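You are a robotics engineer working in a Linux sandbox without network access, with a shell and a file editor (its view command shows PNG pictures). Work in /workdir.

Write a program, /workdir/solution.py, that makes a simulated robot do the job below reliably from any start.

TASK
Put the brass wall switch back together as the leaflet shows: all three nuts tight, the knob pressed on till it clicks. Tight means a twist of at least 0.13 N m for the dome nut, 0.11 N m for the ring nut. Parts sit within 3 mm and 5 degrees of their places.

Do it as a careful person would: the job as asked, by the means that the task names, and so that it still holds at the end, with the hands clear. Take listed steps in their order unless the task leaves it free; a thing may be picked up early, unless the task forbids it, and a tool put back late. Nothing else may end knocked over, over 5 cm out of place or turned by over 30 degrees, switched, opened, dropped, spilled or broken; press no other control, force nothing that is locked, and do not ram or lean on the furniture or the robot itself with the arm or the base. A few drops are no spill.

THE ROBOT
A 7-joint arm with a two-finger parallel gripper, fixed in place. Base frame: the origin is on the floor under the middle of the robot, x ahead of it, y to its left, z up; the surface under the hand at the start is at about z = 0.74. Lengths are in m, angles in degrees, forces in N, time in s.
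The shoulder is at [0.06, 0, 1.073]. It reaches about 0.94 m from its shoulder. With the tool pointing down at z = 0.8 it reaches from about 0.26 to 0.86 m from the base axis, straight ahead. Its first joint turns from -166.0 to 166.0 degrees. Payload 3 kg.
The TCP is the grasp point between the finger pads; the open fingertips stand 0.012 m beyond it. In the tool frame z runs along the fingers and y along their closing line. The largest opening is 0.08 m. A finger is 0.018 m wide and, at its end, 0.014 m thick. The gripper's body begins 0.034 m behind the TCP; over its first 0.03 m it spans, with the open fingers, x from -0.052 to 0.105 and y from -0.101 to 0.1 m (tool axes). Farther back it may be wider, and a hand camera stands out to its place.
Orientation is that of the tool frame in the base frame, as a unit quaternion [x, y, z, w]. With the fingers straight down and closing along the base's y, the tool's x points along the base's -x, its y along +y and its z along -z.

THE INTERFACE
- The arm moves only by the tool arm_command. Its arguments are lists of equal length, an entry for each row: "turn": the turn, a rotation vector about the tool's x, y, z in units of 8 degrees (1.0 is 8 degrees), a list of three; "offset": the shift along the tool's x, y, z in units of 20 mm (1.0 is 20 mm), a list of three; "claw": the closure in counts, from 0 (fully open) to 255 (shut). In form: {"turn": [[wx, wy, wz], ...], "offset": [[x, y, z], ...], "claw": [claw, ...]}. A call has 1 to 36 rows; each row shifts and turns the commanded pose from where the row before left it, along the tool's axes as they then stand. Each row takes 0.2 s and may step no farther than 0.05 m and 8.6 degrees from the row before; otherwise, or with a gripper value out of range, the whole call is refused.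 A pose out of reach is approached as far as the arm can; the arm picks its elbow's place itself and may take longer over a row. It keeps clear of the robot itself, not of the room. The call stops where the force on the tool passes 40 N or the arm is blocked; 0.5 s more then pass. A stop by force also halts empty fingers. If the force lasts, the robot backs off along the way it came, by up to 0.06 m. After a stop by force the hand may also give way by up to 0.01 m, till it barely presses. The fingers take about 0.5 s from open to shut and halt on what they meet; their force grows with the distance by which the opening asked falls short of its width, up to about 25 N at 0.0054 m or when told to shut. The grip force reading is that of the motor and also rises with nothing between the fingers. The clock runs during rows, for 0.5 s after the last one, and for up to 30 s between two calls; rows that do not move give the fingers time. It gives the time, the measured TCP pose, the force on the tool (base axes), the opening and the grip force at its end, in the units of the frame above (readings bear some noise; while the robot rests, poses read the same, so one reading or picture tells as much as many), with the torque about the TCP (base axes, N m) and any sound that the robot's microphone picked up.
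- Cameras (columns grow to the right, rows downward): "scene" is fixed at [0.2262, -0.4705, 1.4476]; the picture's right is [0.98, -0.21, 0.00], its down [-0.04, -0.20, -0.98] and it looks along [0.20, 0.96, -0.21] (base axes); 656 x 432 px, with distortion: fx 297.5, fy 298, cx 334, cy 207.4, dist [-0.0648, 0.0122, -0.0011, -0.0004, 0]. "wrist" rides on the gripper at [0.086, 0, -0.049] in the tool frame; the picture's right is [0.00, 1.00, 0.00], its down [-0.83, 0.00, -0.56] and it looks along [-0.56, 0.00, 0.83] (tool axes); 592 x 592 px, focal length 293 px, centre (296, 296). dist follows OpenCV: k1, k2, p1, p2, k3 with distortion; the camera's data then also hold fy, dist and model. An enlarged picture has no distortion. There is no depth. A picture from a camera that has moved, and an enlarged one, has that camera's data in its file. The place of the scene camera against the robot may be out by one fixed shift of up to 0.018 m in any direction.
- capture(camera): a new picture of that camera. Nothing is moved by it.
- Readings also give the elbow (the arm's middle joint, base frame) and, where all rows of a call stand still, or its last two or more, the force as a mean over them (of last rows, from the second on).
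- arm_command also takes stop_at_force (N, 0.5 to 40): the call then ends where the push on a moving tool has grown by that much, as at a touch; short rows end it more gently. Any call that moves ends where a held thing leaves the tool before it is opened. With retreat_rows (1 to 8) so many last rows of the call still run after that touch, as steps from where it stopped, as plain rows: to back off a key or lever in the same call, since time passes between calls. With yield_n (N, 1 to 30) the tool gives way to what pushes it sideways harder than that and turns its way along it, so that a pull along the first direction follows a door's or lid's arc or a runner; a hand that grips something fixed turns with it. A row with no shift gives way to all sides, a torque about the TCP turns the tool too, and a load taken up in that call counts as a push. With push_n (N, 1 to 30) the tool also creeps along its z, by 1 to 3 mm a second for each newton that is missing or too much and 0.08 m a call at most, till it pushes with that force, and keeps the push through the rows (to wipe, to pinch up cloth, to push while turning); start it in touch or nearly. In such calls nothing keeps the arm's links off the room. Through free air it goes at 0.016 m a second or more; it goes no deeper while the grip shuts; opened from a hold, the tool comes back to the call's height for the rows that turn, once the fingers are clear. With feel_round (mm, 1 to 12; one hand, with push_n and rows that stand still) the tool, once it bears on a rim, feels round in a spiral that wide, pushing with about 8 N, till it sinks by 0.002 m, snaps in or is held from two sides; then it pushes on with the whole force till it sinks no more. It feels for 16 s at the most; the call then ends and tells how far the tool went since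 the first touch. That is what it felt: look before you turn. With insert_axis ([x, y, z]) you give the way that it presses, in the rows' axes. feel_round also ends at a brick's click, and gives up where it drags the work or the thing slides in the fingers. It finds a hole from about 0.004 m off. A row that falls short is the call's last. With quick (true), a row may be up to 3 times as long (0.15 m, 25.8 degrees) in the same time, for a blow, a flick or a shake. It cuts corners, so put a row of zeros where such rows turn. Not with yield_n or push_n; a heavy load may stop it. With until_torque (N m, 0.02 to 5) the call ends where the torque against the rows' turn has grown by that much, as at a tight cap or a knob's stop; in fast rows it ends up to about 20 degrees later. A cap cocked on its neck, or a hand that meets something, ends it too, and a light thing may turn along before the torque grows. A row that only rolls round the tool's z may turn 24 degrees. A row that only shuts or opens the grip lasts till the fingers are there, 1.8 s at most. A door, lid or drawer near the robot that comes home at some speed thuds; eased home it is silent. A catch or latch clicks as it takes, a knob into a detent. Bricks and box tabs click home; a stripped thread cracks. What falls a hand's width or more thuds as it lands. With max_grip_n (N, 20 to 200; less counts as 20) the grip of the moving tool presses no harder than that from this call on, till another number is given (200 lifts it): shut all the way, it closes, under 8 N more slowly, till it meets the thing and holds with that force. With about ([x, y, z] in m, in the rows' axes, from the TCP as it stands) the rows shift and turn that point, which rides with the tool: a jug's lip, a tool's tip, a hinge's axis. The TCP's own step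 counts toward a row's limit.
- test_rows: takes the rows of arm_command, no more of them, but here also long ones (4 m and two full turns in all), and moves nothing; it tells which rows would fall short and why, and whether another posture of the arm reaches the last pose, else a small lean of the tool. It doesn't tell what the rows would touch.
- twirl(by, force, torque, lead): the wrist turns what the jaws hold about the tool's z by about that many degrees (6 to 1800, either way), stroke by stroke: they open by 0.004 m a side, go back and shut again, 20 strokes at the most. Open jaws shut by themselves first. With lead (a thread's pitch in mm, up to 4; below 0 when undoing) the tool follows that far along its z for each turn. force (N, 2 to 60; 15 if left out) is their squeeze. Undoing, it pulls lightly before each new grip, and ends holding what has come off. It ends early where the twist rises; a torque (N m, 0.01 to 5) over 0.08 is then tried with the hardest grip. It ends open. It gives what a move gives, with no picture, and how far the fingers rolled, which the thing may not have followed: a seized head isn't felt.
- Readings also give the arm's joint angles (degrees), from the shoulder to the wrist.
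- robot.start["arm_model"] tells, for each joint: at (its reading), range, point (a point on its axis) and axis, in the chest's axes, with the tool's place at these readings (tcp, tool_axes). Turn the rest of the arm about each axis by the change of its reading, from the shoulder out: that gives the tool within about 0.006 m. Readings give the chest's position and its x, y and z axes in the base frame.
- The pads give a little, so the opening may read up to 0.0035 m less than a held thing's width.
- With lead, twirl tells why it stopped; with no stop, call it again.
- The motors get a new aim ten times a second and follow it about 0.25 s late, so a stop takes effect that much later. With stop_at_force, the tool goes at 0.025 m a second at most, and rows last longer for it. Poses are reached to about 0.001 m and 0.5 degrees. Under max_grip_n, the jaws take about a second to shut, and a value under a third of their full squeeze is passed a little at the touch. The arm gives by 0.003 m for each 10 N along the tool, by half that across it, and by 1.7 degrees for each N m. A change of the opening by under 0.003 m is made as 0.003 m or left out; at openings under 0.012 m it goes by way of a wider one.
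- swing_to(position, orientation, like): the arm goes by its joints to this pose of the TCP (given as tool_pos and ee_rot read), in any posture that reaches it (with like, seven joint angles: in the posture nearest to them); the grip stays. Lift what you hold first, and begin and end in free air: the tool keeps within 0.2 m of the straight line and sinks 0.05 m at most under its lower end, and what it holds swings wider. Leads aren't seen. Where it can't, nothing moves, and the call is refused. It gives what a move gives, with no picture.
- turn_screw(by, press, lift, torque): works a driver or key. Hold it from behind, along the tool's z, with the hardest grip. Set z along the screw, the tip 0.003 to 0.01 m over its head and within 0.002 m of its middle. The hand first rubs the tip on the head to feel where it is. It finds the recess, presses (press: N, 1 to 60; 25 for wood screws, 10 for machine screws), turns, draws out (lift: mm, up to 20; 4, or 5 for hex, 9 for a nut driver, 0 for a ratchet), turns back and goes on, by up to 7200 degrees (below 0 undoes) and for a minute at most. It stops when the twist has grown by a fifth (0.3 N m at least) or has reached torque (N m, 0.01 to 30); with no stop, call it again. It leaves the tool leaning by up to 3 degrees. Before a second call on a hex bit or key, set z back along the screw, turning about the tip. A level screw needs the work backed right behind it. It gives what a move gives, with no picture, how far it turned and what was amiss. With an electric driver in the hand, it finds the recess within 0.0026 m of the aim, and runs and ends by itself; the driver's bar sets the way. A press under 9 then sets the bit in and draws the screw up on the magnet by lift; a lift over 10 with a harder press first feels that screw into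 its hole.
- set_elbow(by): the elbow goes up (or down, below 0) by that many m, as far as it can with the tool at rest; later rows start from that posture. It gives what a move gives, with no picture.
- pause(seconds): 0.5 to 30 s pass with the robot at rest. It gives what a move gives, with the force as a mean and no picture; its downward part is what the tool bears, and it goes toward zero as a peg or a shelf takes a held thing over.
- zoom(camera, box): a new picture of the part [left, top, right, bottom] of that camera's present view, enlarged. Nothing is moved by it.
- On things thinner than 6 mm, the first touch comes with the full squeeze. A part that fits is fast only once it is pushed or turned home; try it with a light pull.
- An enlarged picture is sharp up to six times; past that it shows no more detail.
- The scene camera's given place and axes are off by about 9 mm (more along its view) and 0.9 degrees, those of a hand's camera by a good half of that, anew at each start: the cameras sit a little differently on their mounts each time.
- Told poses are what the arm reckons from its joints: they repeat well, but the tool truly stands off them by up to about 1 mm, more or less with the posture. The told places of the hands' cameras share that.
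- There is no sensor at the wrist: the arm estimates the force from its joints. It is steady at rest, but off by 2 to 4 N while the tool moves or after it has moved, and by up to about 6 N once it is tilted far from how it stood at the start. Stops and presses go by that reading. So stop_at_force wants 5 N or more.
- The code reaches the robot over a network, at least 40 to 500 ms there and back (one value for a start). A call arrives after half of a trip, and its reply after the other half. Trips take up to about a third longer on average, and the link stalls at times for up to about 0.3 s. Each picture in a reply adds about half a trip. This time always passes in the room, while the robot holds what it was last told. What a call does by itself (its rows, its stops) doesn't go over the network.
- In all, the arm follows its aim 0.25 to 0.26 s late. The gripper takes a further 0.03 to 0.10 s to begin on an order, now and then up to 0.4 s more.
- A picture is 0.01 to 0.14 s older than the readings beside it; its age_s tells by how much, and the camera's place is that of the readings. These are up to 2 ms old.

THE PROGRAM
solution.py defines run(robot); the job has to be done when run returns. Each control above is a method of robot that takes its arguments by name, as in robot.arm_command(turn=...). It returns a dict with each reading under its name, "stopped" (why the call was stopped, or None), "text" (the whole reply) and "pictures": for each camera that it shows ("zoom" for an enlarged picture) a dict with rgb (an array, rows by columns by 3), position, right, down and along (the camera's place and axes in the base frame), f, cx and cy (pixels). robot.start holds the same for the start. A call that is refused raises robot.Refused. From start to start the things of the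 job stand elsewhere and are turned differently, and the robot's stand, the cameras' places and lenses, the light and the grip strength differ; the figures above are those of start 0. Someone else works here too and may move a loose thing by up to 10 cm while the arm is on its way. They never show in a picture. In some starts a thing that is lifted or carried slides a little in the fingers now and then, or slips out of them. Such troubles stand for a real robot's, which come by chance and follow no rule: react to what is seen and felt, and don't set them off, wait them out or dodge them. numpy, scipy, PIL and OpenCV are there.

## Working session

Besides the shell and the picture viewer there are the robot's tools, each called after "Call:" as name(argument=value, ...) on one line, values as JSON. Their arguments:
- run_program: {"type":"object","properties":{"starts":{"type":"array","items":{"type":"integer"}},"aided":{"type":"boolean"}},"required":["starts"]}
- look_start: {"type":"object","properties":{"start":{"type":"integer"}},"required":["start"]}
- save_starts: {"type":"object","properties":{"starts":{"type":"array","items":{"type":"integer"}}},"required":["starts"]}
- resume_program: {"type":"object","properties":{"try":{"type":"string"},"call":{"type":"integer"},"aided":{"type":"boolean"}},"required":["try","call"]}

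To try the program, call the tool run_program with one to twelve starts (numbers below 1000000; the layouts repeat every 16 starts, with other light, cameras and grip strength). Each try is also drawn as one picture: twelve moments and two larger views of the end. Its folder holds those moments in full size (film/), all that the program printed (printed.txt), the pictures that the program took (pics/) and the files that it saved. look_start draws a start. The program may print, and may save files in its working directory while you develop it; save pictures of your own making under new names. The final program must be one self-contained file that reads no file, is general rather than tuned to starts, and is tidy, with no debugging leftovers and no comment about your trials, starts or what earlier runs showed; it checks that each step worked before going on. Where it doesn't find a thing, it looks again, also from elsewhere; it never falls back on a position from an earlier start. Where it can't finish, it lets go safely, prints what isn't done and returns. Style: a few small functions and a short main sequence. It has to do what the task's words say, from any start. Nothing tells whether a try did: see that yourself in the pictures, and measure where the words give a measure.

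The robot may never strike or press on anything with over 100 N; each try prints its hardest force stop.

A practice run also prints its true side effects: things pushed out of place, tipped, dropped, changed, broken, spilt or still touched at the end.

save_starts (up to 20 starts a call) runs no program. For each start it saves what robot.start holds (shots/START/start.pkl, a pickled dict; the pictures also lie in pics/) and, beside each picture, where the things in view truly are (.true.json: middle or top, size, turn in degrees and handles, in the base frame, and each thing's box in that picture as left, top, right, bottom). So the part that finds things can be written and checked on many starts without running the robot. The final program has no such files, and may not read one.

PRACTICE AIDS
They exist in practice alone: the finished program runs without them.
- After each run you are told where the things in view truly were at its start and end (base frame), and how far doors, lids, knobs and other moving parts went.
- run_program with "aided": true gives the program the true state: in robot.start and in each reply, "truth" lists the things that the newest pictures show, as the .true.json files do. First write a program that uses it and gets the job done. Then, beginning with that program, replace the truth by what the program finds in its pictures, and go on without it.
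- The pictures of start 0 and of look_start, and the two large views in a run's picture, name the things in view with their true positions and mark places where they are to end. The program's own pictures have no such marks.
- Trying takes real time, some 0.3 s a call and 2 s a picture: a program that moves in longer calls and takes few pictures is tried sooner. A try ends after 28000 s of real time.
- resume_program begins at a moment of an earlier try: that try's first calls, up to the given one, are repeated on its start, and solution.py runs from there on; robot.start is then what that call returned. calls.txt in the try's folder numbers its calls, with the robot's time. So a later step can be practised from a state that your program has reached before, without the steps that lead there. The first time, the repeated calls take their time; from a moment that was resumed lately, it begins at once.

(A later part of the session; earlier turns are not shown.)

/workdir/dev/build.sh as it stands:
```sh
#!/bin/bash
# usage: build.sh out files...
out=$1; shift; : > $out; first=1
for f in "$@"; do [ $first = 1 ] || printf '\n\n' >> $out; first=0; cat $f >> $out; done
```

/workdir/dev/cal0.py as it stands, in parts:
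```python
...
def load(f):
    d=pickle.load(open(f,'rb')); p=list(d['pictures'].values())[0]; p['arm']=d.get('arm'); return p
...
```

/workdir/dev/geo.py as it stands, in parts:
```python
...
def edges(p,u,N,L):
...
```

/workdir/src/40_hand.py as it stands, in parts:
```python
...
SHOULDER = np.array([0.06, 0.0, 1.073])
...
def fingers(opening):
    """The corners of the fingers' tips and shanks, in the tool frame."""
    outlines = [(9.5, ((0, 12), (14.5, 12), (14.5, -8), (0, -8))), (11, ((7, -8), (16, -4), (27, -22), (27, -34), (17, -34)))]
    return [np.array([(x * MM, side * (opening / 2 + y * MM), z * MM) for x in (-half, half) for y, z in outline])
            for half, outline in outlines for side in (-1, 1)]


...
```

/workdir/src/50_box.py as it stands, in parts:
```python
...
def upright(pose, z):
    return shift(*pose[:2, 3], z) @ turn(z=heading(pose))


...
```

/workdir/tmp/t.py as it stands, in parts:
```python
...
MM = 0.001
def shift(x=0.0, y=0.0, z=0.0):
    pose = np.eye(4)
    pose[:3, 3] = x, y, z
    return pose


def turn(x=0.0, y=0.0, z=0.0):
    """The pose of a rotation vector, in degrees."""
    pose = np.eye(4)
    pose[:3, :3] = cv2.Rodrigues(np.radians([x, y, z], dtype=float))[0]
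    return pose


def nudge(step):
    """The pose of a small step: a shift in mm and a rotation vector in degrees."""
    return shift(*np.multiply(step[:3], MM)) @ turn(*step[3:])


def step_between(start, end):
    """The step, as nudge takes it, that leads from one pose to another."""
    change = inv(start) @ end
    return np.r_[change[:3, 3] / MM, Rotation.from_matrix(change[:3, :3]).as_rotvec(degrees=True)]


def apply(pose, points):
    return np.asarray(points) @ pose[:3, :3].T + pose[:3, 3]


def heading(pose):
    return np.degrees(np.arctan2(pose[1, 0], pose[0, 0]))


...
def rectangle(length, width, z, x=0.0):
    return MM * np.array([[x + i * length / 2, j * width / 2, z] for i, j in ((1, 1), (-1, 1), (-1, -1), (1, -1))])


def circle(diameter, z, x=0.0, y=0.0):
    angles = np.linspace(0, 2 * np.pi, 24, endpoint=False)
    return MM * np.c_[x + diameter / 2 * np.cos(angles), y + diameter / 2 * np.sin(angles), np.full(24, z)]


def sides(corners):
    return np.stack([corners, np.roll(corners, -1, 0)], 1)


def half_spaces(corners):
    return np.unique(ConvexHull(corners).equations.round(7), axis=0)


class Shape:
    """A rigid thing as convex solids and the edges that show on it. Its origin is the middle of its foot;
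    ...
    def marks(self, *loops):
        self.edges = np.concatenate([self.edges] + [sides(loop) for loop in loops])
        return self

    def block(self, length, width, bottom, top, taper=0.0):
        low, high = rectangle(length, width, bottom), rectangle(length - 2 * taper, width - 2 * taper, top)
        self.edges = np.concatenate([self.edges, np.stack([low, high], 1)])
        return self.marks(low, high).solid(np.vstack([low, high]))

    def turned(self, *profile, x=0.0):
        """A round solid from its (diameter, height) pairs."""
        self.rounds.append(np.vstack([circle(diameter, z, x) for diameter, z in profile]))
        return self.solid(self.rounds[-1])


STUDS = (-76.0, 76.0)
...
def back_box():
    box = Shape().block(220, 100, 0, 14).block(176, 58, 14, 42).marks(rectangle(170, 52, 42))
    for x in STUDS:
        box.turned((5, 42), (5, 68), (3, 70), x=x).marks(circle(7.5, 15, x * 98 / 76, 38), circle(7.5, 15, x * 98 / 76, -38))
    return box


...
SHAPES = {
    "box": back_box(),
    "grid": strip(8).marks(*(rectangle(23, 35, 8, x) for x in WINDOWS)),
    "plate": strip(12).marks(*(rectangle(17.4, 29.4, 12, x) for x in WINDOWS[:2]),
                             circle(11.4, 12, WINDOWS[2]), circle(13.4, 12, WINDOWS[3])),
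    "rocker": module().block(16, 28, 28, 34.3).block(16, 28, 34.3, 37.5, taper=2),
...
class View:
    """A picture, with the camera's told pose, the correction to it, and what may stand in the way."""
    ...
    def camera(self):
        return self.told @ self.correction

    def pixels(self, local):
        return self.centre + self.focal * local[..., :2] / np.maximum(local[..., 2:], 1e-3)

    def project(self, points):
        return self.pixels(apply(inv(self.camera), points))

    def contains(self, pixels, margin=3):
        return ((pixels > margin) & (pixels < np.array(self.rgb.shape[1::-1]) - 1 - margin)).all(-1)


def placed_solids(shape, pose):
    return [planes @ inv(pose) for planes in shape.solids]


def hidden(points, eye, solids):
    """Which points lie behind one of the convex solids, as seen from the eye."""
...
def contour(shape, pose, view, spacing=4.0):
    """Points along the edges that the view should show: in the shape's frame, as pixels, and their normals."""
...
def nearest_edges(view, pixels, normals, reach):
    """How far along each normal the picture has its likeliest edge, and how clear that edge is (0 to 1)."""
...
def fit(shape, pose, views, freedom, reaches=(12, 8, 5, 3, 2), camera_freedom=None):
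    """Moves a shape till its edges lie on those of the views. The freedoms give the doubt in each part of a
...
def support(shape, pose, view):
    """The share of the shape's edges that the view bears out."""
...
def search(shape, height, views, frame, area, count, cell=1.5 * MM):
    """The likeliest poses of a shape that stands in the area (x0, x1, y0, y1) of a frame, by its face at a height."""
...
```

View /workdir/tmp/m.png

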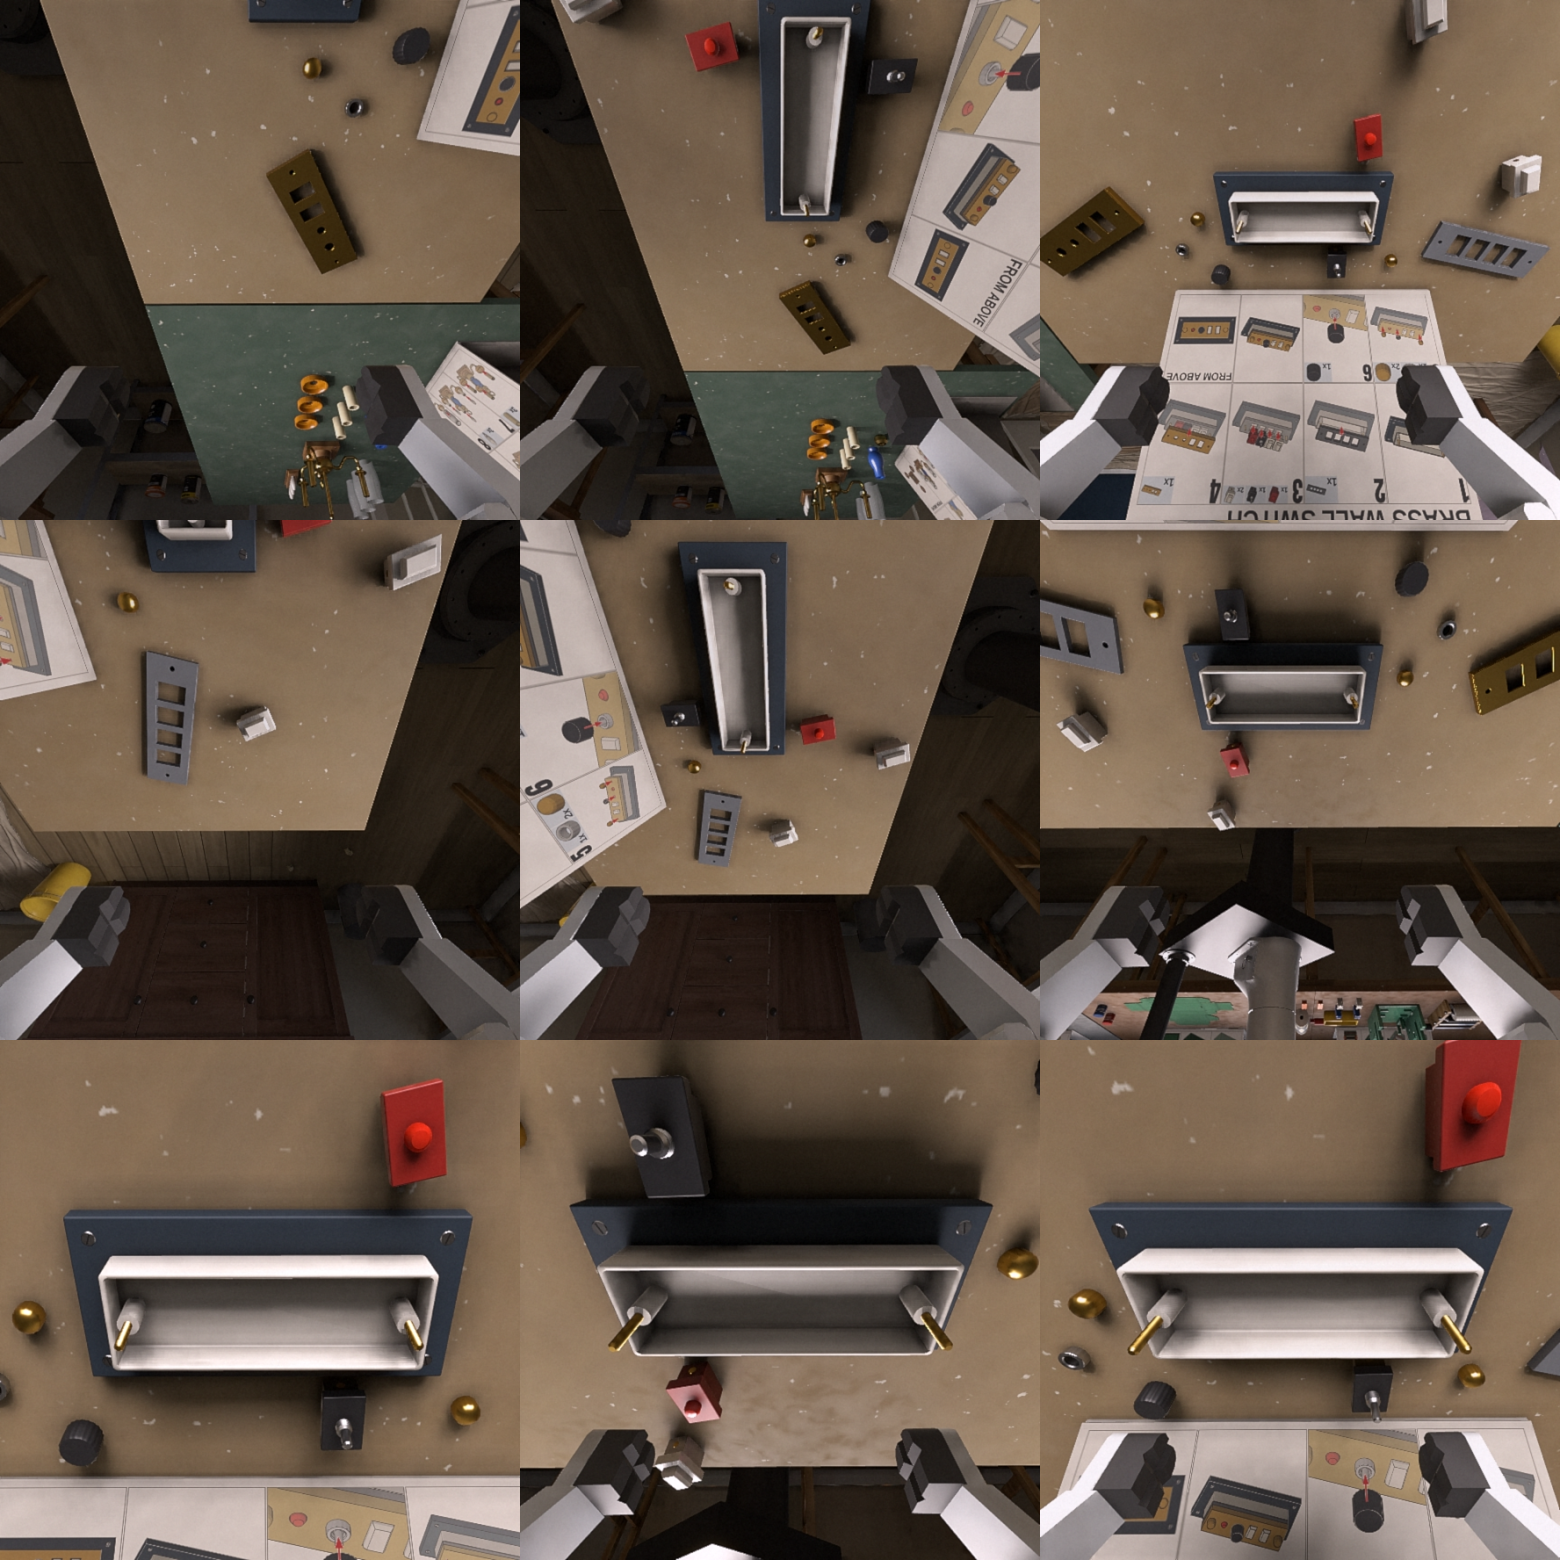

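```bash
cd /workdir; cat > dev/t3.py <<'E'
import pickle,time
np.set_printoptions(precision=2,suppress=True,linewidth=170)
def mk(p):
    L,W,z0,z1,l,w,z2,z3,li,wi,z4,sx,sy,sz,sd=p
    b=Shape().block(L,W,z0,z1).block(l,w,z2,z3).marks(rectangle(li,wi,z4))
    for x in STUDS: b.turned((5,42),(5,68),(3,70),x=x).marks(circle(sd,sz,np.sign(x)*sx,sy),circle(sd,sz,np.sign(x)*sx,-sy))
    return b
p=np.array([220,100,0,14,176,58,14,42,170,52,42,98,38,15,7.5],float)
D={}
for s in (0,1,2,3,4,5,7,8,9,11,12,14):
    d=pickle.load(open(f'data/{s}.pkl','rb')); 
    vs=[View(q,d['corr0'],[half_spaces(apply(q['tool'],c)) for c in fingers(0.08)]) for q in d['cal']]
    D[s]=[vs,upright(d['box0'],np.mean(d['touch'])-0.0014),d['corr0']]
for it in range(4):
    S=mk(p); A=np.eye(len(p))*1e-3; g=np.zeros(len(p)); dS=[(mk(p+e*0.01).edges-S.edges)/0.01 for e in np.eye(len(p))]; R=[]
    for s,(vs,B,C) in D.items():
        B=fit(S,B,vs,(5,5,1e-3,1e-3,1e-3,5),(8,5,3,3) if it==0 else (3,3),[10,10,10,2,2,2]); D[s][1]=B; C=vs[0].correction
        J=[];r=[];w=[]
        for v in vs:
            pts,px,n=contour(S,B,v); off,cl=nearest_edges(v,px,n,3)
            a,b=S.edges[:,0],S.edges[:,1]; t=(((pts[:,None]-a)*(b-a)).sum(2)/((b-a)**2).sum(1)).clip(0,1); dist=norm(a+t[...,None]*(b-a)-pts[:,None],axis=2); k=dist.argmin(1); on=dist.min(1)<1e-6; t=t[np.arange(len(k)),k][:,None]
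            def f(dp,st): return ((v.pixels(apply(inv(v.told@C@nudge(st[3:]))@B@nudge([st[0],st[1],0,0,0,st[2]]),pts+dp))-px)*n).sum(1)
            J.append(np.stack([f((e[k,0]*(1-t)+e[k,1]*t)*on[:,None]*0.01,np.zeros(9))/0.01 for e in dS]+[f(0,e*1e-3)/1e-3 for e in np.eye(9)],1)); r.append(off); w.append(cl/(1+(off/0.75)**2))
        J,r,w=np.vstack(J),np.concatenate(r),np.concatenate(w); H=(J.T*w)@J; y=(J.T*w)@r; m=len(p); K=H[:m,m:]@inv(H[m:,m:])
        A+=H[:m,:m]-K@H[m:,:m]; g+=y[:m]-K@y[m:]; R.append(np.median(abs(r)))
        if it in(0,3): print(s,step_between(np.eye(4),C),B[:3,3]*1000,round(heading(B),2),np.array([support(S,B,v) for v in vs]))
    A[2,2]+=1e9
    p=p+np.linalg.solve(A,g); print(it,p,np.mean(R))
E
dev/build.sh tmp/t.py src/[0-5]* dev/t3.py; time python3 tmp/t.py
```

```text
0 [-0.04 -4.22  8.19  0.2   0.21 -0.34] [487.17 431.86 740.  ] -45.16 [0.73 0.78 0.66 0.68 0.65 0.68 0.7  0.67]
1 [ 0.13 -2.06  0.73 -0.1  -0.14 -0.21] [558.63 431.33 739.93] -44.85 [0.66 0.77 0.73 0.74 0.91 0.73 0.73 0.71]
2 [-5.94 -2.59  5.59  0.07 -0.52 -0.15] [488.03 501.97 740.8 ] -45.01 [0.56 0.8  0.68 0.66 0.64 0.65 0.73 0.67]
3 [-3.07  2.31 -6.01 -0.04 -0.39 -0.03] [749.11 -40.31 739.48] -90.51 [0.74 0.79 0.72 0.62 0.89 0.69 0.76 0.74]
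4 [-2.58  1.29 -9.44 -0.8   0.12 -0.15] [522.76 395.89 740.12] -45.26 [0.68 0.76 0.65 0.68 0.7  0.66 0.69 0.65]
5 [ 5.51 -2.99 10.32 -0.18  0.22  0.2 ] [593.46 466.59 739.57] -45.05 [0.76 0.8  0.66 0.7  0.66 0.68 0.75 0.74]
7 [  0.25   1.45 -15.22  -0.16   0.18   0.43] [487.39 502.03 740.45] -44.92 [0.81 0.78 0.84 0.72 0.8  0.69 0.74 0.68]
8 [ 0.7  -3.25 -6.66  0.07  0.3  -0.78] [593.58 466.28 740.18] -44.84 [0.76 0.79 0.68 0.68 0.69 0.65 0.69 0.71]
9 [-2.1   0.7  -6.77 -0.16 -0.09  0.63] [558.32 430.69 739.82] -44.93 [0.76 0.81 0.73 0.68 0.73 0.64 0.76 0.71]
11 [-3.61 -2.51 -2.46 -0.05  0.47 -0.12] [594.08 537.13 740.18] -44.93 [0.65 0.77 0.65 0.72 0.88 0.69 0.74 0.69]
12 [ 2.32  0.86  2.77 -0.31  0.15 -0.25] [488.25 430.83 739.98] -44.79 [0.67 0.74 0.67 0.67 0.68 0.69 0.67 0.68]
14 [-0.98  3.6  -5.73  0.39 -0.27  0.19] [558.23 502.5  739.93] -44.98 [0.68 0.82 0.67 0.69 0.7  0.71 0.76 0.76]
0 [220.07  99.87   0.    13.6  176.19  58.1   14.87  41.88 170.1   52.34  42.18  98.03  38.01  14.83   7.44] 0.5801397226168774
1 [220.1   99.8    0.    13.41 176.29  58.17  15.28  41.76 170.1   52.65  42.44  98.05  38.01  14.77   7.38] 0.5143899893543372
2 [220.12  99.76   0.    13.35 176.36  58.23  15.48  41.7  170.07  52.95  42.7   98.06  38.01  14.82   7.32] 0.4945506880370279
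0 [-0.02 -4.33  8.35  0.21  0.21 -0.31] [487.17 431.86 740.  ] -45.19 [0.78 0.8  0.69 0.77 0.73 0.8  0.7  0.81]
1 [ 0.09 -2.06  0.81 -0.08 -0.13 -0.24] [558.61 431.34 739.93] -44.82 [0.69 0.77 0.72 0.8  0.77 0.79 0.74 0.83]
2 [-6.09 -2.7   5.79  0.07 -0.47 -0.27] [488.03 502.03 740.8 ] -44.89 [0.66 0.74 0.75 0.79 0.73 0.77 0.75 0.79]
3 [-3.48  2.69 -5.7   0.04 -0.25 -0.17] [749.17 -40.08 739.48] -90.35 [0.7  0.79 0.7  0.76 0.75 0.78 0.75 0.58]
4 [-2.47  1.18 -9.22 -0.8   0.08 -0.07] [522.82 395.91 740.12] -45.36 [0.7  0.75 0.69 0.82 0.78 0.83 0.76 0.75]
5 [ 5.42 -2.96 10.49 -0.15  0.24  0.19] [593.45 466.59 739.57] -45.02 [0.79 0.8  0.68 0.78 0.73 0.81 0.76 0.82]
7 [  0.27   1.45 -15.08  -0.15   0.18   0.45] [487.42 502.04 740.45] -44.95 [0.8  0.78 0.82 0.83 0.77 0.77 0.75 0.75]
8 [ 0.72 -3.37 -6.41  0.07  0.3  -0.79] [593.57 466.32 740.18] -44.84 [0.8  0.8  0.71 0.79 0.79 0.74 0.75 0.78]
9 [-2.14  0.65 -6.63 -0.15 -0.07  0.61] [558.34 430.73 739.83] -44.91 [0.78 0.8  0.76 0.83 0.79 0.77 0.76 0.82]
11 [-3.7  -2.61 -2.37 -0.07  0.5  -0.17] [594.12 537.17 740.18] -44.88 [0.69 0.78 0.71 0.82 0.81 0.79 0.74 0.83]
12 [ 2.2   0.74  2.99 -0.31  0.19 -0.31] [488.22 430.86 739.98] -44.71 [0.71 0.74 0.7  0.81 0.78 0.77 0.69 0.79]
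14 [-1.03  3.47 -5.53  0.39 -0.26  0.2 ] [558.24 502.52 739.93] -44.98 [0.72 0.82 0.69 0.85 0.8  0.8  0.77 0.83]
3 [220.16  99.74   0.    13.31 176.4   58.27  15.59  41.68 170.03  53.2   42.91  98.07  38.01  14.91   7.26] 0.4865882394951768
real	0m15.223s
user	0m19.680s
sys	0m0.381s
```

```bash
cd /workdir; python3 - <<'E'
import re
s=open('src/20_parts.py').read()
s=s.replace("box = Shape().block(220, 100, 0, 14).block(176, 58, 14, 42).marks(rectangle(170, 52, 42))","box = Shape().block(220, 100, 0, 13.4).block(176.3, 58.2, 15.3, 41.8).marks(rectangle(170, 53, 42.7))")
s=s.replace("circle(7.5, 15, x * 98 / 76, 38), circle(7.5, 15, x * 98 / 76, -38)","*(circle(7.3, 15, x * 98 / 76, y) for y in (-38, 38))")
open('src/20_parts.py','w').write(s)
E
cat > dev/layouts.py <<'E'
import pickle,re
RAW={
0:"grid .227 .677 51;rocker .3 .531 118;rocker .308 .387 -137;dimmer .551 .47 -57;lamp .38 .591 115;plate .719 .221 36;dome .365 .44 0;dome .279 .448 0;ring .596 .348 0;knob .566 .188 0;leaflet .642 .591 -45",
1:"grid .33 .497 -133;rocker .422 .698 -70;rocker .476 .41 -60;dimmer .406 .316 -149;lamp .657 .251 23;plate .854 .21 26;dome .353 .356 0;dome .807 .324 0;ring .685 .348 0;knob .547 .325 0;leaflet .727 .6 -45",
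2:"grid .276 .772 152;rocker .277 .452 127;rocker .304 .517 -91;dimmer .369 .363 -129;lamp .482 .282 84;plate .665 .206 70;dome .599 .377 0;dome .564 .541 0;ring .656 .421 0;knob .425 .422 0;leaflet .605 .687 -45",
3:"grid .784 .164 48;rocker .7 .31 138;rocker .658 .062 -123;dimmer .569 .091 97;lamp .675 -.241 -153;plate .832 -.247 -87;dome .549 0 0;dome .631 -.17 0;ring .852 .024 0;knob .674 -.087 0;leaflet .989 -.04 -90",
4:"grid .397 .627 137;rocker .196 .535 -61;rocker .51 .159 9;dimmer .351 .35 -141;lamp .579 .465 70;plate .601 .178 138;dome .456 .19 0;dome .66 .277 0;ring .521 .3 0;knob .836 .161 0;leaflet .692 .565 -45",
5:"grid .449 .706 -59;rocker .375 .616 -22;rocker .382 .404 154;dimmer .614 .555 -43;lamp .48 .452 148;plate .841 .273 -15;dome .557 .62 0;dome .706 .374 0;ring .765 .385 0;knob .76 .451 0;leaflet .763 .635 -45",
6:"grid .397 .656 -75;rocker .197 .636 96;rocker .461 .375 111;dimmer .53 .565 137;lamp .41 .426 62;plate .715 .312 48;dome .626 .448 0;dome .71 .193 0;ring .342 .46 0;knob .592 .329 0;leaflet .692 .635 -45",
7:"grid .216 .585 -64;rocker .393 .462 49;rocker .476 .309 93;dimmer .464 .391 144;lamp .672 .416 36;plate .718 .237 -38;dome .577 .266 0;dome .403 .317 0;ring .467 .244 0;knob .55 .552 0;leaflet .638 .683 -44",
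8:"grid .4 .754 -84;rocker .313 .64 -8;rocker .39 .493 27;dimmer .465 .444 6;lamp .51 .598 -58;plate .758 .278 -101;dome .681 .519 0;dome .471 .368 0;ring .577 .352 0;knob .558 .277 0;leaflet .763 .636 -45",
9:"grid .395 .668 27;rocker .221 .666 124;rocker .41 .394 163;dimmer .267 .539 48;lamp .455 .589 9;plate .7 .143 -41;dome .562 .525 0;dome .543 .316 0;ring .411 .292 0;knob .785 .327 0;leaflet .727 .6 -45",
10:"grid .479 .631 -49;rocker .465 .458 -158;rocker .35 .461 86;dimmer .74 .425 9;lamp .416 .409 -144;plate .867 .192 137;dome .634 .274 0;dome .752 .274 0;ring .545 .392 0;knob .697 .233 0;leaflet .798 .6 -45",
11:"grid .411 .687 37;rocker .531 .684 -105;rocker .488 .529 -55;dimmer .636 .609 -151;lamp .244 .684 26;plate .84 .355 118;dome .45 .592 0;dome .754 .237 0;ring .564 .343 0;knob .451 .45 0;leaflet .763 .706 -45",
12:"grid .231 .68 37;rocker .341 .575 -63;rocker .294 .36 -161;dimmer .405 .387 112;lamp .562 .282 -60;plate .756 .284 174;dome .575 .103 0;dome .334 .482 0;ring .376 .46 0;knob .545 .15 0;leaflet .588 .621 -43",
13:"grid .264 .753 131;rocker .425 .599 106;rocker .465 .19 32;dimmer .168 .536 -179;lamp .394 .374 -24;plate .642 .231 134;dome .441 .348 0;dome .531 .122 0;ring .428 .249 0;knob .547 .376 0;leaflet .621 .627 -44",
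14:"grid .419 .706 142;rocker .264 .62 67;rocker .387 .548 44;dimmer .442 .473 104;lamp .613 .217 -40;plate .726 .33 122;dome .558 .361 0;dome .563 .28 0;ring .48 .41 0;knob .465 .334 0;leaflet .707 .678 -47",
15:"grid .317 .642 -18;rocker .412 .771 160;rocker .455 .414 180;dimmer .66 .526 141;lamp .596 .222 -14;plate .717 .345 62;dome .606 .407 0;dome .401 .517 0;ring .54 .294 0;knob .473 .495 0;leaflet .692 .706 -45"}
def layout(s,z=0.74):
    return [(w[0],shift(float(w[1]),float(w[2]),z)@turn(z=float(w[3]))) for w in (x.split() for x in RAW[s%16].split(';'))]
def load(s):
    d=pickle.load(open(f'/workdir/data/{s}.pkl','rb'))
    own=lambda q:[half_spaces(apply(q['tool'],c)) for c in fingers(0.08)]
    vs=[View(q,d['corr0'],own(q)) for q in d['cal']]
    B=fit(SHAPES['box'],upright(d['box0'],np.mean(d['touch'])-0.0014),vs,(5,5,1e-3,1e-3,1e-3,5),(8,5,3,3),[10,10,10,2,2,2])
    return B,[View(q,vs[0].correction,own(q)) for q in d['survey']],vs
np.set_printoptions(precision=2,suppress=True,linewidth=170)
E
cat > dev/t4.py <<'E'
ims=[]
for s in range(16):
    B,sv,_=load(s)
    xs,ys=np.arange(-.5,.5,.002),np.arange(.3,-.36,-.002)
    spots=apply(B,np.stack(np.broadcast_arrays(xs,ys[:,None],0.),-1)); acc=[]
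    for v in sv:
        px=v.project(spots); ok=v.contains(px)&(px[...,1]<365)
        im=cv2.remap(v.rgb,px.astype(np.float32),None,cv2.INTER_LINEAR).astype(float); im[~ok]=np.nan; acc.append(im)
    im=np.nan_to_num(np.nanmedian(acc,0)).astype(np.uint8)
    P=lambda p:(int((p[0]+.5)/.002),int((.3-p[1])/.002))
    for k,T in layout(s):
        if k!='leaflet': cv2.circle(im,P((inv(B)@T)[:2,3]),2,(0,255,0),-1)
    cv2.circle(im,P(apply(inv(B),SHOULDER)),int(.79/.002),(255,255,0),1); cv2.putText(im,str(s),(5,20),0,.7,(255,255,0),2)
    ims.append(im)
cv2.imwrite('tmp/m.png',np.vstack([np.hstack(ims[i:i+4]) for i in range(0,16,4)])[...,::-1])
A=np.array([(inv(load(s)[0])@T)[:2,3] for s in (0,) for k,T in layout(s)])
E
dev/build.sh tmp/t.py src/[0-5]* dev/layouts.py dev/t4.py; python3 tmp/t.py 2>&1 | grep -v -i warn | head
```

```text
  im=np.nan_to_num(np.nanmedian(acc,0)).astype(np.uint8)
```

View /workdir/tmp/m.png

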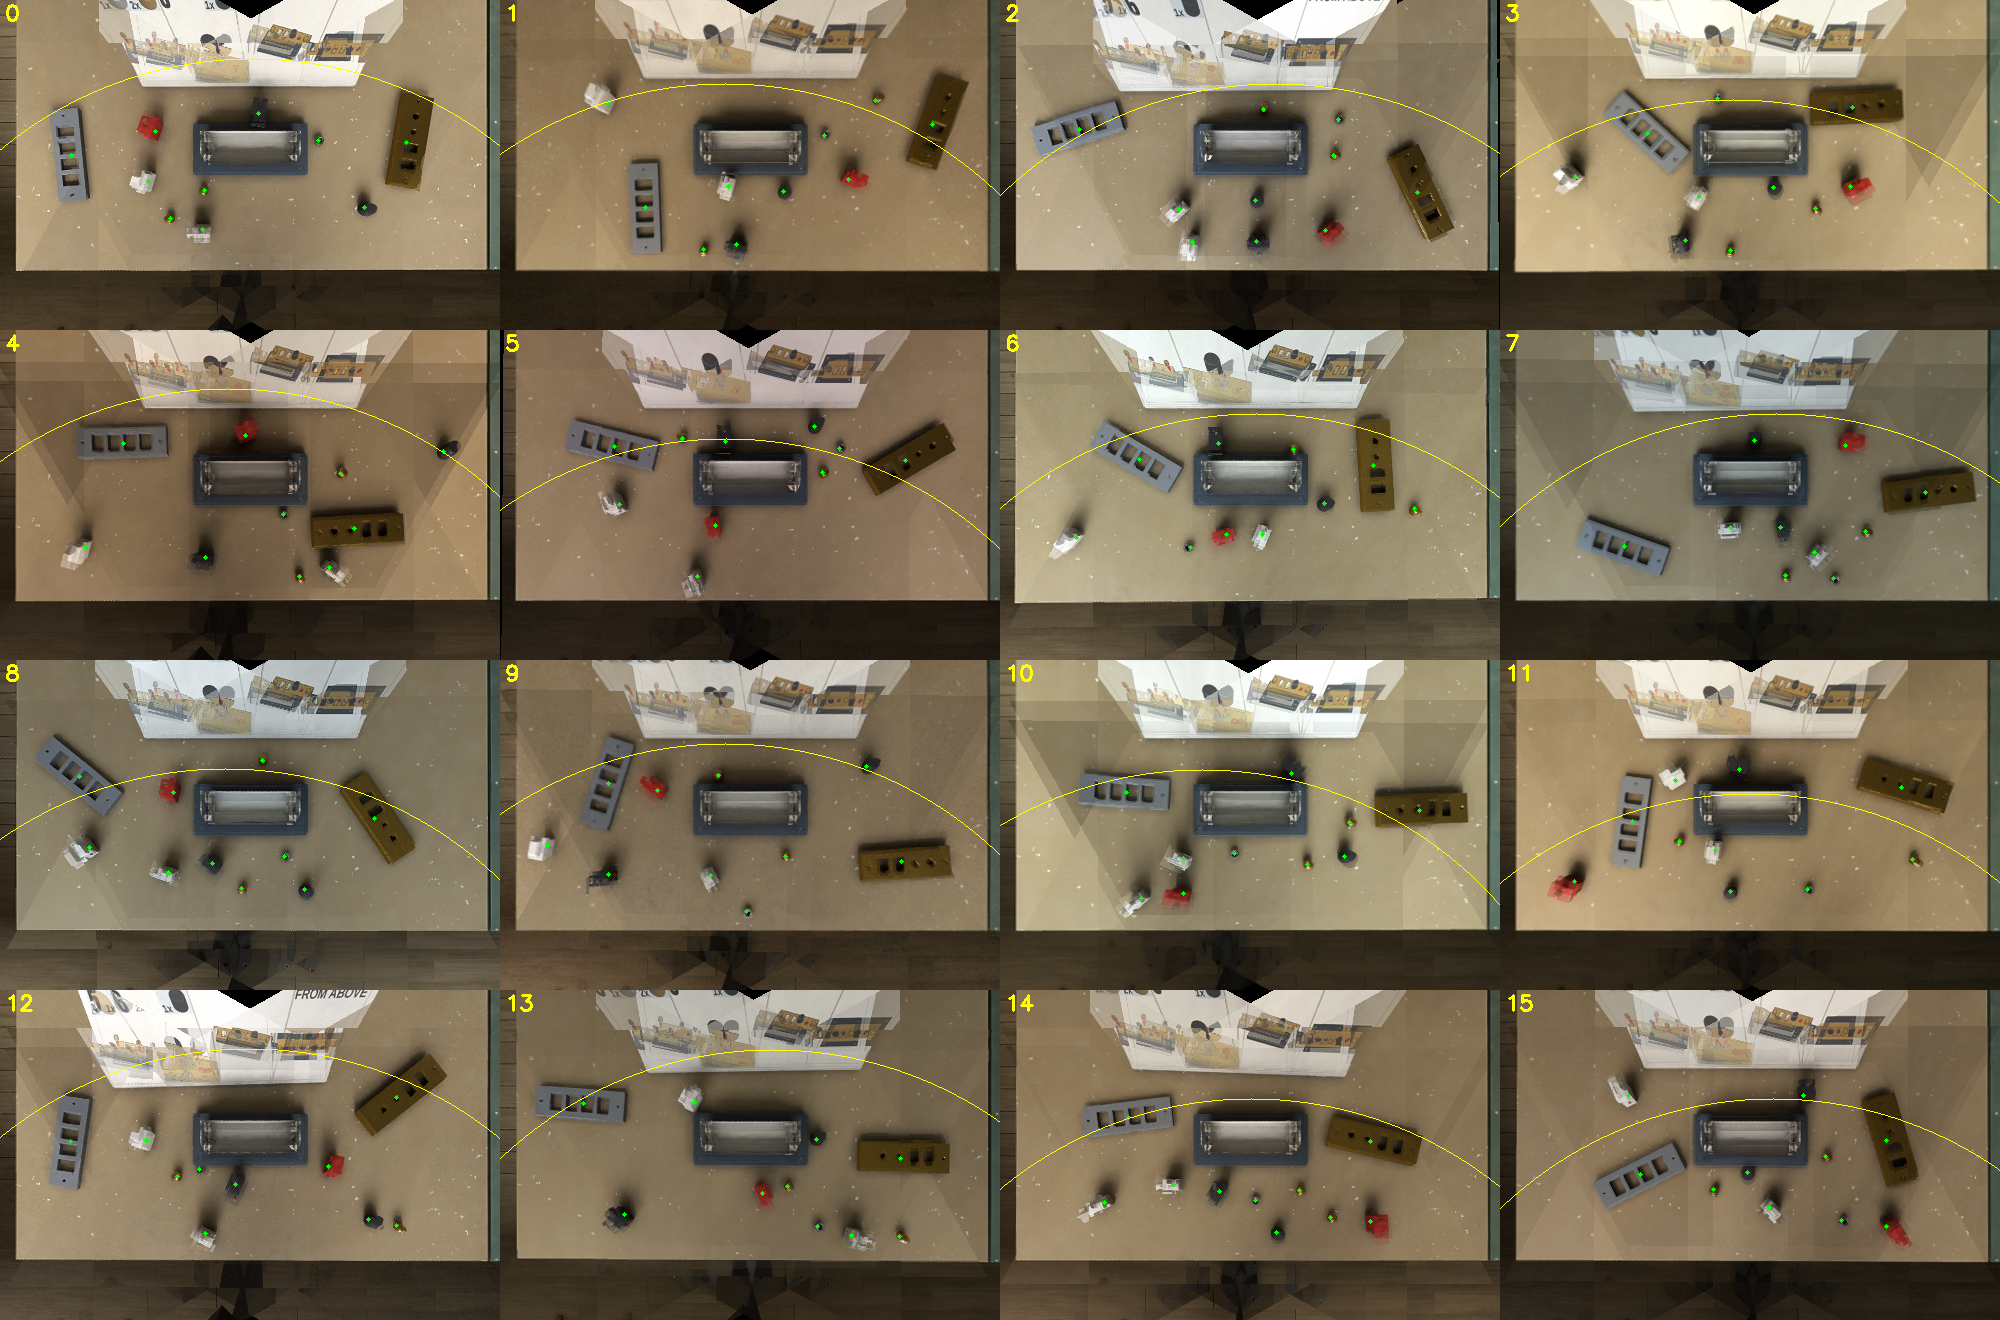

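```bash
cd /workdir; cat > dev/t5.py <<'E'
import time
FACE=dict(grid=8,plate=12,rocker=28,dimmer=28,lamp=28,knob=20,ring=8,dome=8.5)
SHAPES['dome'].edges=sides(circle(17.7,8.5)); 
def tint(shape,pose,height,views):
    rim=shape.corners[abs(shape.corners[:,2]-height)<0.5*MM]; rim=rim[ConvexHull(rim[:,:2]).vertices]
    a=sides(rim); pts=(a[:,None,0]+np.linspace(0,1,6)[:,None]*(a[:,None,1]-a[:,None,0])).reshape(-1,3)
    half=abs(pts).max(0)[:2]; inner=pts*np.r_[1-2.5*MM/half,1]; out=[]
    for v in views:
        w=apply(pose,inner); px=v.project(w); ok=v.contains(px)&~hidden(w,v.camera[:3,3],v.blockers)
        if ok.mean()>.5:
            out.append(np.median(v.tones[tuple(px[ok].round().astype(int).T[::-1])],0)/v.table)
    return np.median(out,0) if out else np.zeros(3)
rows=[]
for s in range(16):
    B,sv,_=load(s); sv=sv[:6]; t0=time.time()
    for v in sv:
        v.blockers+=placed_solids(SHAPES['box'],B)
        g=apply(B,np.stack(np.broadcast_arrays(np.arange(-.4,.4,.02),np.arange(-.22,.1,.02)[:,None],0.),-1).reshape(-1,3)); px=v.project(g); px=px[v.contains(px)]
        v.table=np.median(v.tones[tuple(px.round().astype(int).T[::-1])],0)
    for k,h in FACE.items():
        S=SHAPES[k]
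        for T,sc in search(S,h*MM,sv,B,(-.45,.45,-.235,.125),10):
            T=fit(S,T,sv,(3,3,.01,.01,.01,5 if h!=8.5 and k not in('ring','knob') else .01),(3,2))
            su=[support(S,T,v) for v in sv]; su=[x for x in su if x>0]
            d,kk=min((norm((T-P)[:2,3]),n) for n,P in layout(s))
            rows.append((s,k,kk if d<.004 else '-',d*1000,sc,np.mean(su) if su else 0,*tint(S,T,h*MM,sv),*(inv(B)@T)[:2,3]))
    print(s,round(time.time()-t0,1),end=' ',flush=True)
pickle.dump(rows,open('tmp/rows.pkl','wb'))
print()
for k in FACE:
    tr=np.array([r[3:9] for r in rows if r[1]==k and r[2]==k]); fa=[r for r in rows if r[1]==k and r[2]!=k]
    print(k,len(tr),'min',tr.min(0),'med',np.median(tr,0),'max',tr.max(0))
    for r in sorted([r for r in fa if r[2]=='-'],key=lambda r:-r[4]*r[5])[:3]: print('    ',r[0],r[2],np.array(r[3:]))
E
dev/build.sh tmp/t.py src/[0-5]* dev/layouts.py dev/t5.py; python3 tmp/t.py
```

```text
0 16.6 1 17.4 2 19.2 3 19.0 4 19.0 5 18.6 6 18.4 7 18.5 8 19.8 9 20.6 10 18.2 11 18.2 12 19.6 13 19.7 14 19.8 15 19.2 
grid 16 min [0.13 0.65 0.74 0.88 0.95 1.07] med [1.15 0.72 0.94 0.91 0.98 1.1 ] max [3.48 0.77 0.96 0.96 1.02 1.16]
     1 - [31.25  0.59  0.77  0.94  1.    1.08 -0.21 -0.15]
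     1 - [30.44  0.56  0.75  0.94  0.99  1.05 -0.21 -0.08]
     11 - [30.44  0.57  0.73  0.96  1.01  1.07 -0.23  0.01]
plate 14 min [0.36 0.38 0.7  0.69 0.65 0.46] med [0.85 0.63 0.87 0.73 0.68 0.5 ] max [2.11 0.73 0.96 0.87 0.82 0.64]
     13 - [ 4.78  0.68  0.83  0.81  0.76  0.55  0.3  -0.03]
     6 - [4.09 0.65 0.81 0.79 0.74 0.54 0.24 0.03]
     2 - [ 5.69  0.53  0.75  0.88  0.93  1.04 -0.34  0.04]
rocker 31 min [0.11 0.31 0.59 1.13 1.18 1.28] med [1.26 0.5  0.73 1.2  1.26 1.4 ] max [3.57 0.6  0.77 1.28 1.34 1.49]
     0 - [23.55  0.49  0.59  0.92  0.99  1.11 -0.34 -0.02]
     12 - [45.99  0.47  0.53  0.89  0.96  1.07 -0.34 -0.05]
     0 - [20.17  0.48  0.49  0.92  0.99  1.11 -0.34 -0.  ]
dimmer 16 min [0.17 0.6  0.67 0.54 0.57 0.64] med [1.21 0.65 0.84 0.6  0.64 0.73] max [2.08 0.73 0.94 0.74 0.78 0.88]
     0 - [19.72  0.54  0.59  0.92  0.99  1.1  -0.34 -0.  ]
     7 - [87.49  0.4   0.77  0.    0.    0.    0.08 -0.01]
     0 - [39.73  0.52  0.6   0.92  0.98  1.09 -0.34  0.02]
lamp 16 min [0.29 0.64 0.78 1.01 0.61 0.63] med [1.28 0.72 0.84 1.03 0.66 0.7 ] max [3.57 0.77 0.89 1.1  0.76 0.79]
     4 - [78.69  0.37  0.89  0.    0.    0.    0.08  0.01]
     8 - [84.42  0.39  0.82  0.    0.    0.    0.08 -0.01]
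     4 - [60.83  0.4   0.8   0.    0.    0.    0.08 -0.01]
knob 16 min [0.25 0.52 0.81 0.55 0.58 0.65] med [1.24 0.7  0.92 0.61 0.64 0.73] max [2.93 0.73 0.98 0.73 0.76 0.86]
     1 - [32.22  0.57  0.53  0.51  0.56  0.66 -0.04 -0.04]
     8 - [31.46  0.5   0.58  0.81  0.82  0.83 -0.31  0.05]
     1 - [21.89  0.5   0.56  0.42  0.41  0.4  -0.02 -0.17]
ring 15 min [0.21 0.5  0.34 0.69 0.72 0.76] med [1.18 0.66 0.5  0.84 0.89 0.98] max [2.22 0.77 0.75 0.98 1.05 1.17]
     9 - [15.03  0.62  0.79  0.4   0.34  0.26  0.29 -0.11]
     9 - [44.63  0.65  0.73  0.39  0.34  0.27  0.26 -0.12]
     12 - [50.23  0.61  0.73  0.41  0.35  0.29  0.34  0.11]
dome 26 min [0.1  0.42 0.7  0.74 0.68 0.51] med [0.96 0.54 0.8  0.88 0.82 0.6 ] max [3.93 0.67 0.91 0.94 0.88 0.68]
     9 - [15.41  0.69  0.72  0.4   0.34  0.26  0.29 -0.11]
     4 - [48.    0.67  0.72  0.29  0.26  0.25  0.26 -0.1 ]
     4 - [17.95  0.65  0.71  0.29  0.26  0.25  0.23 -0.11]
```

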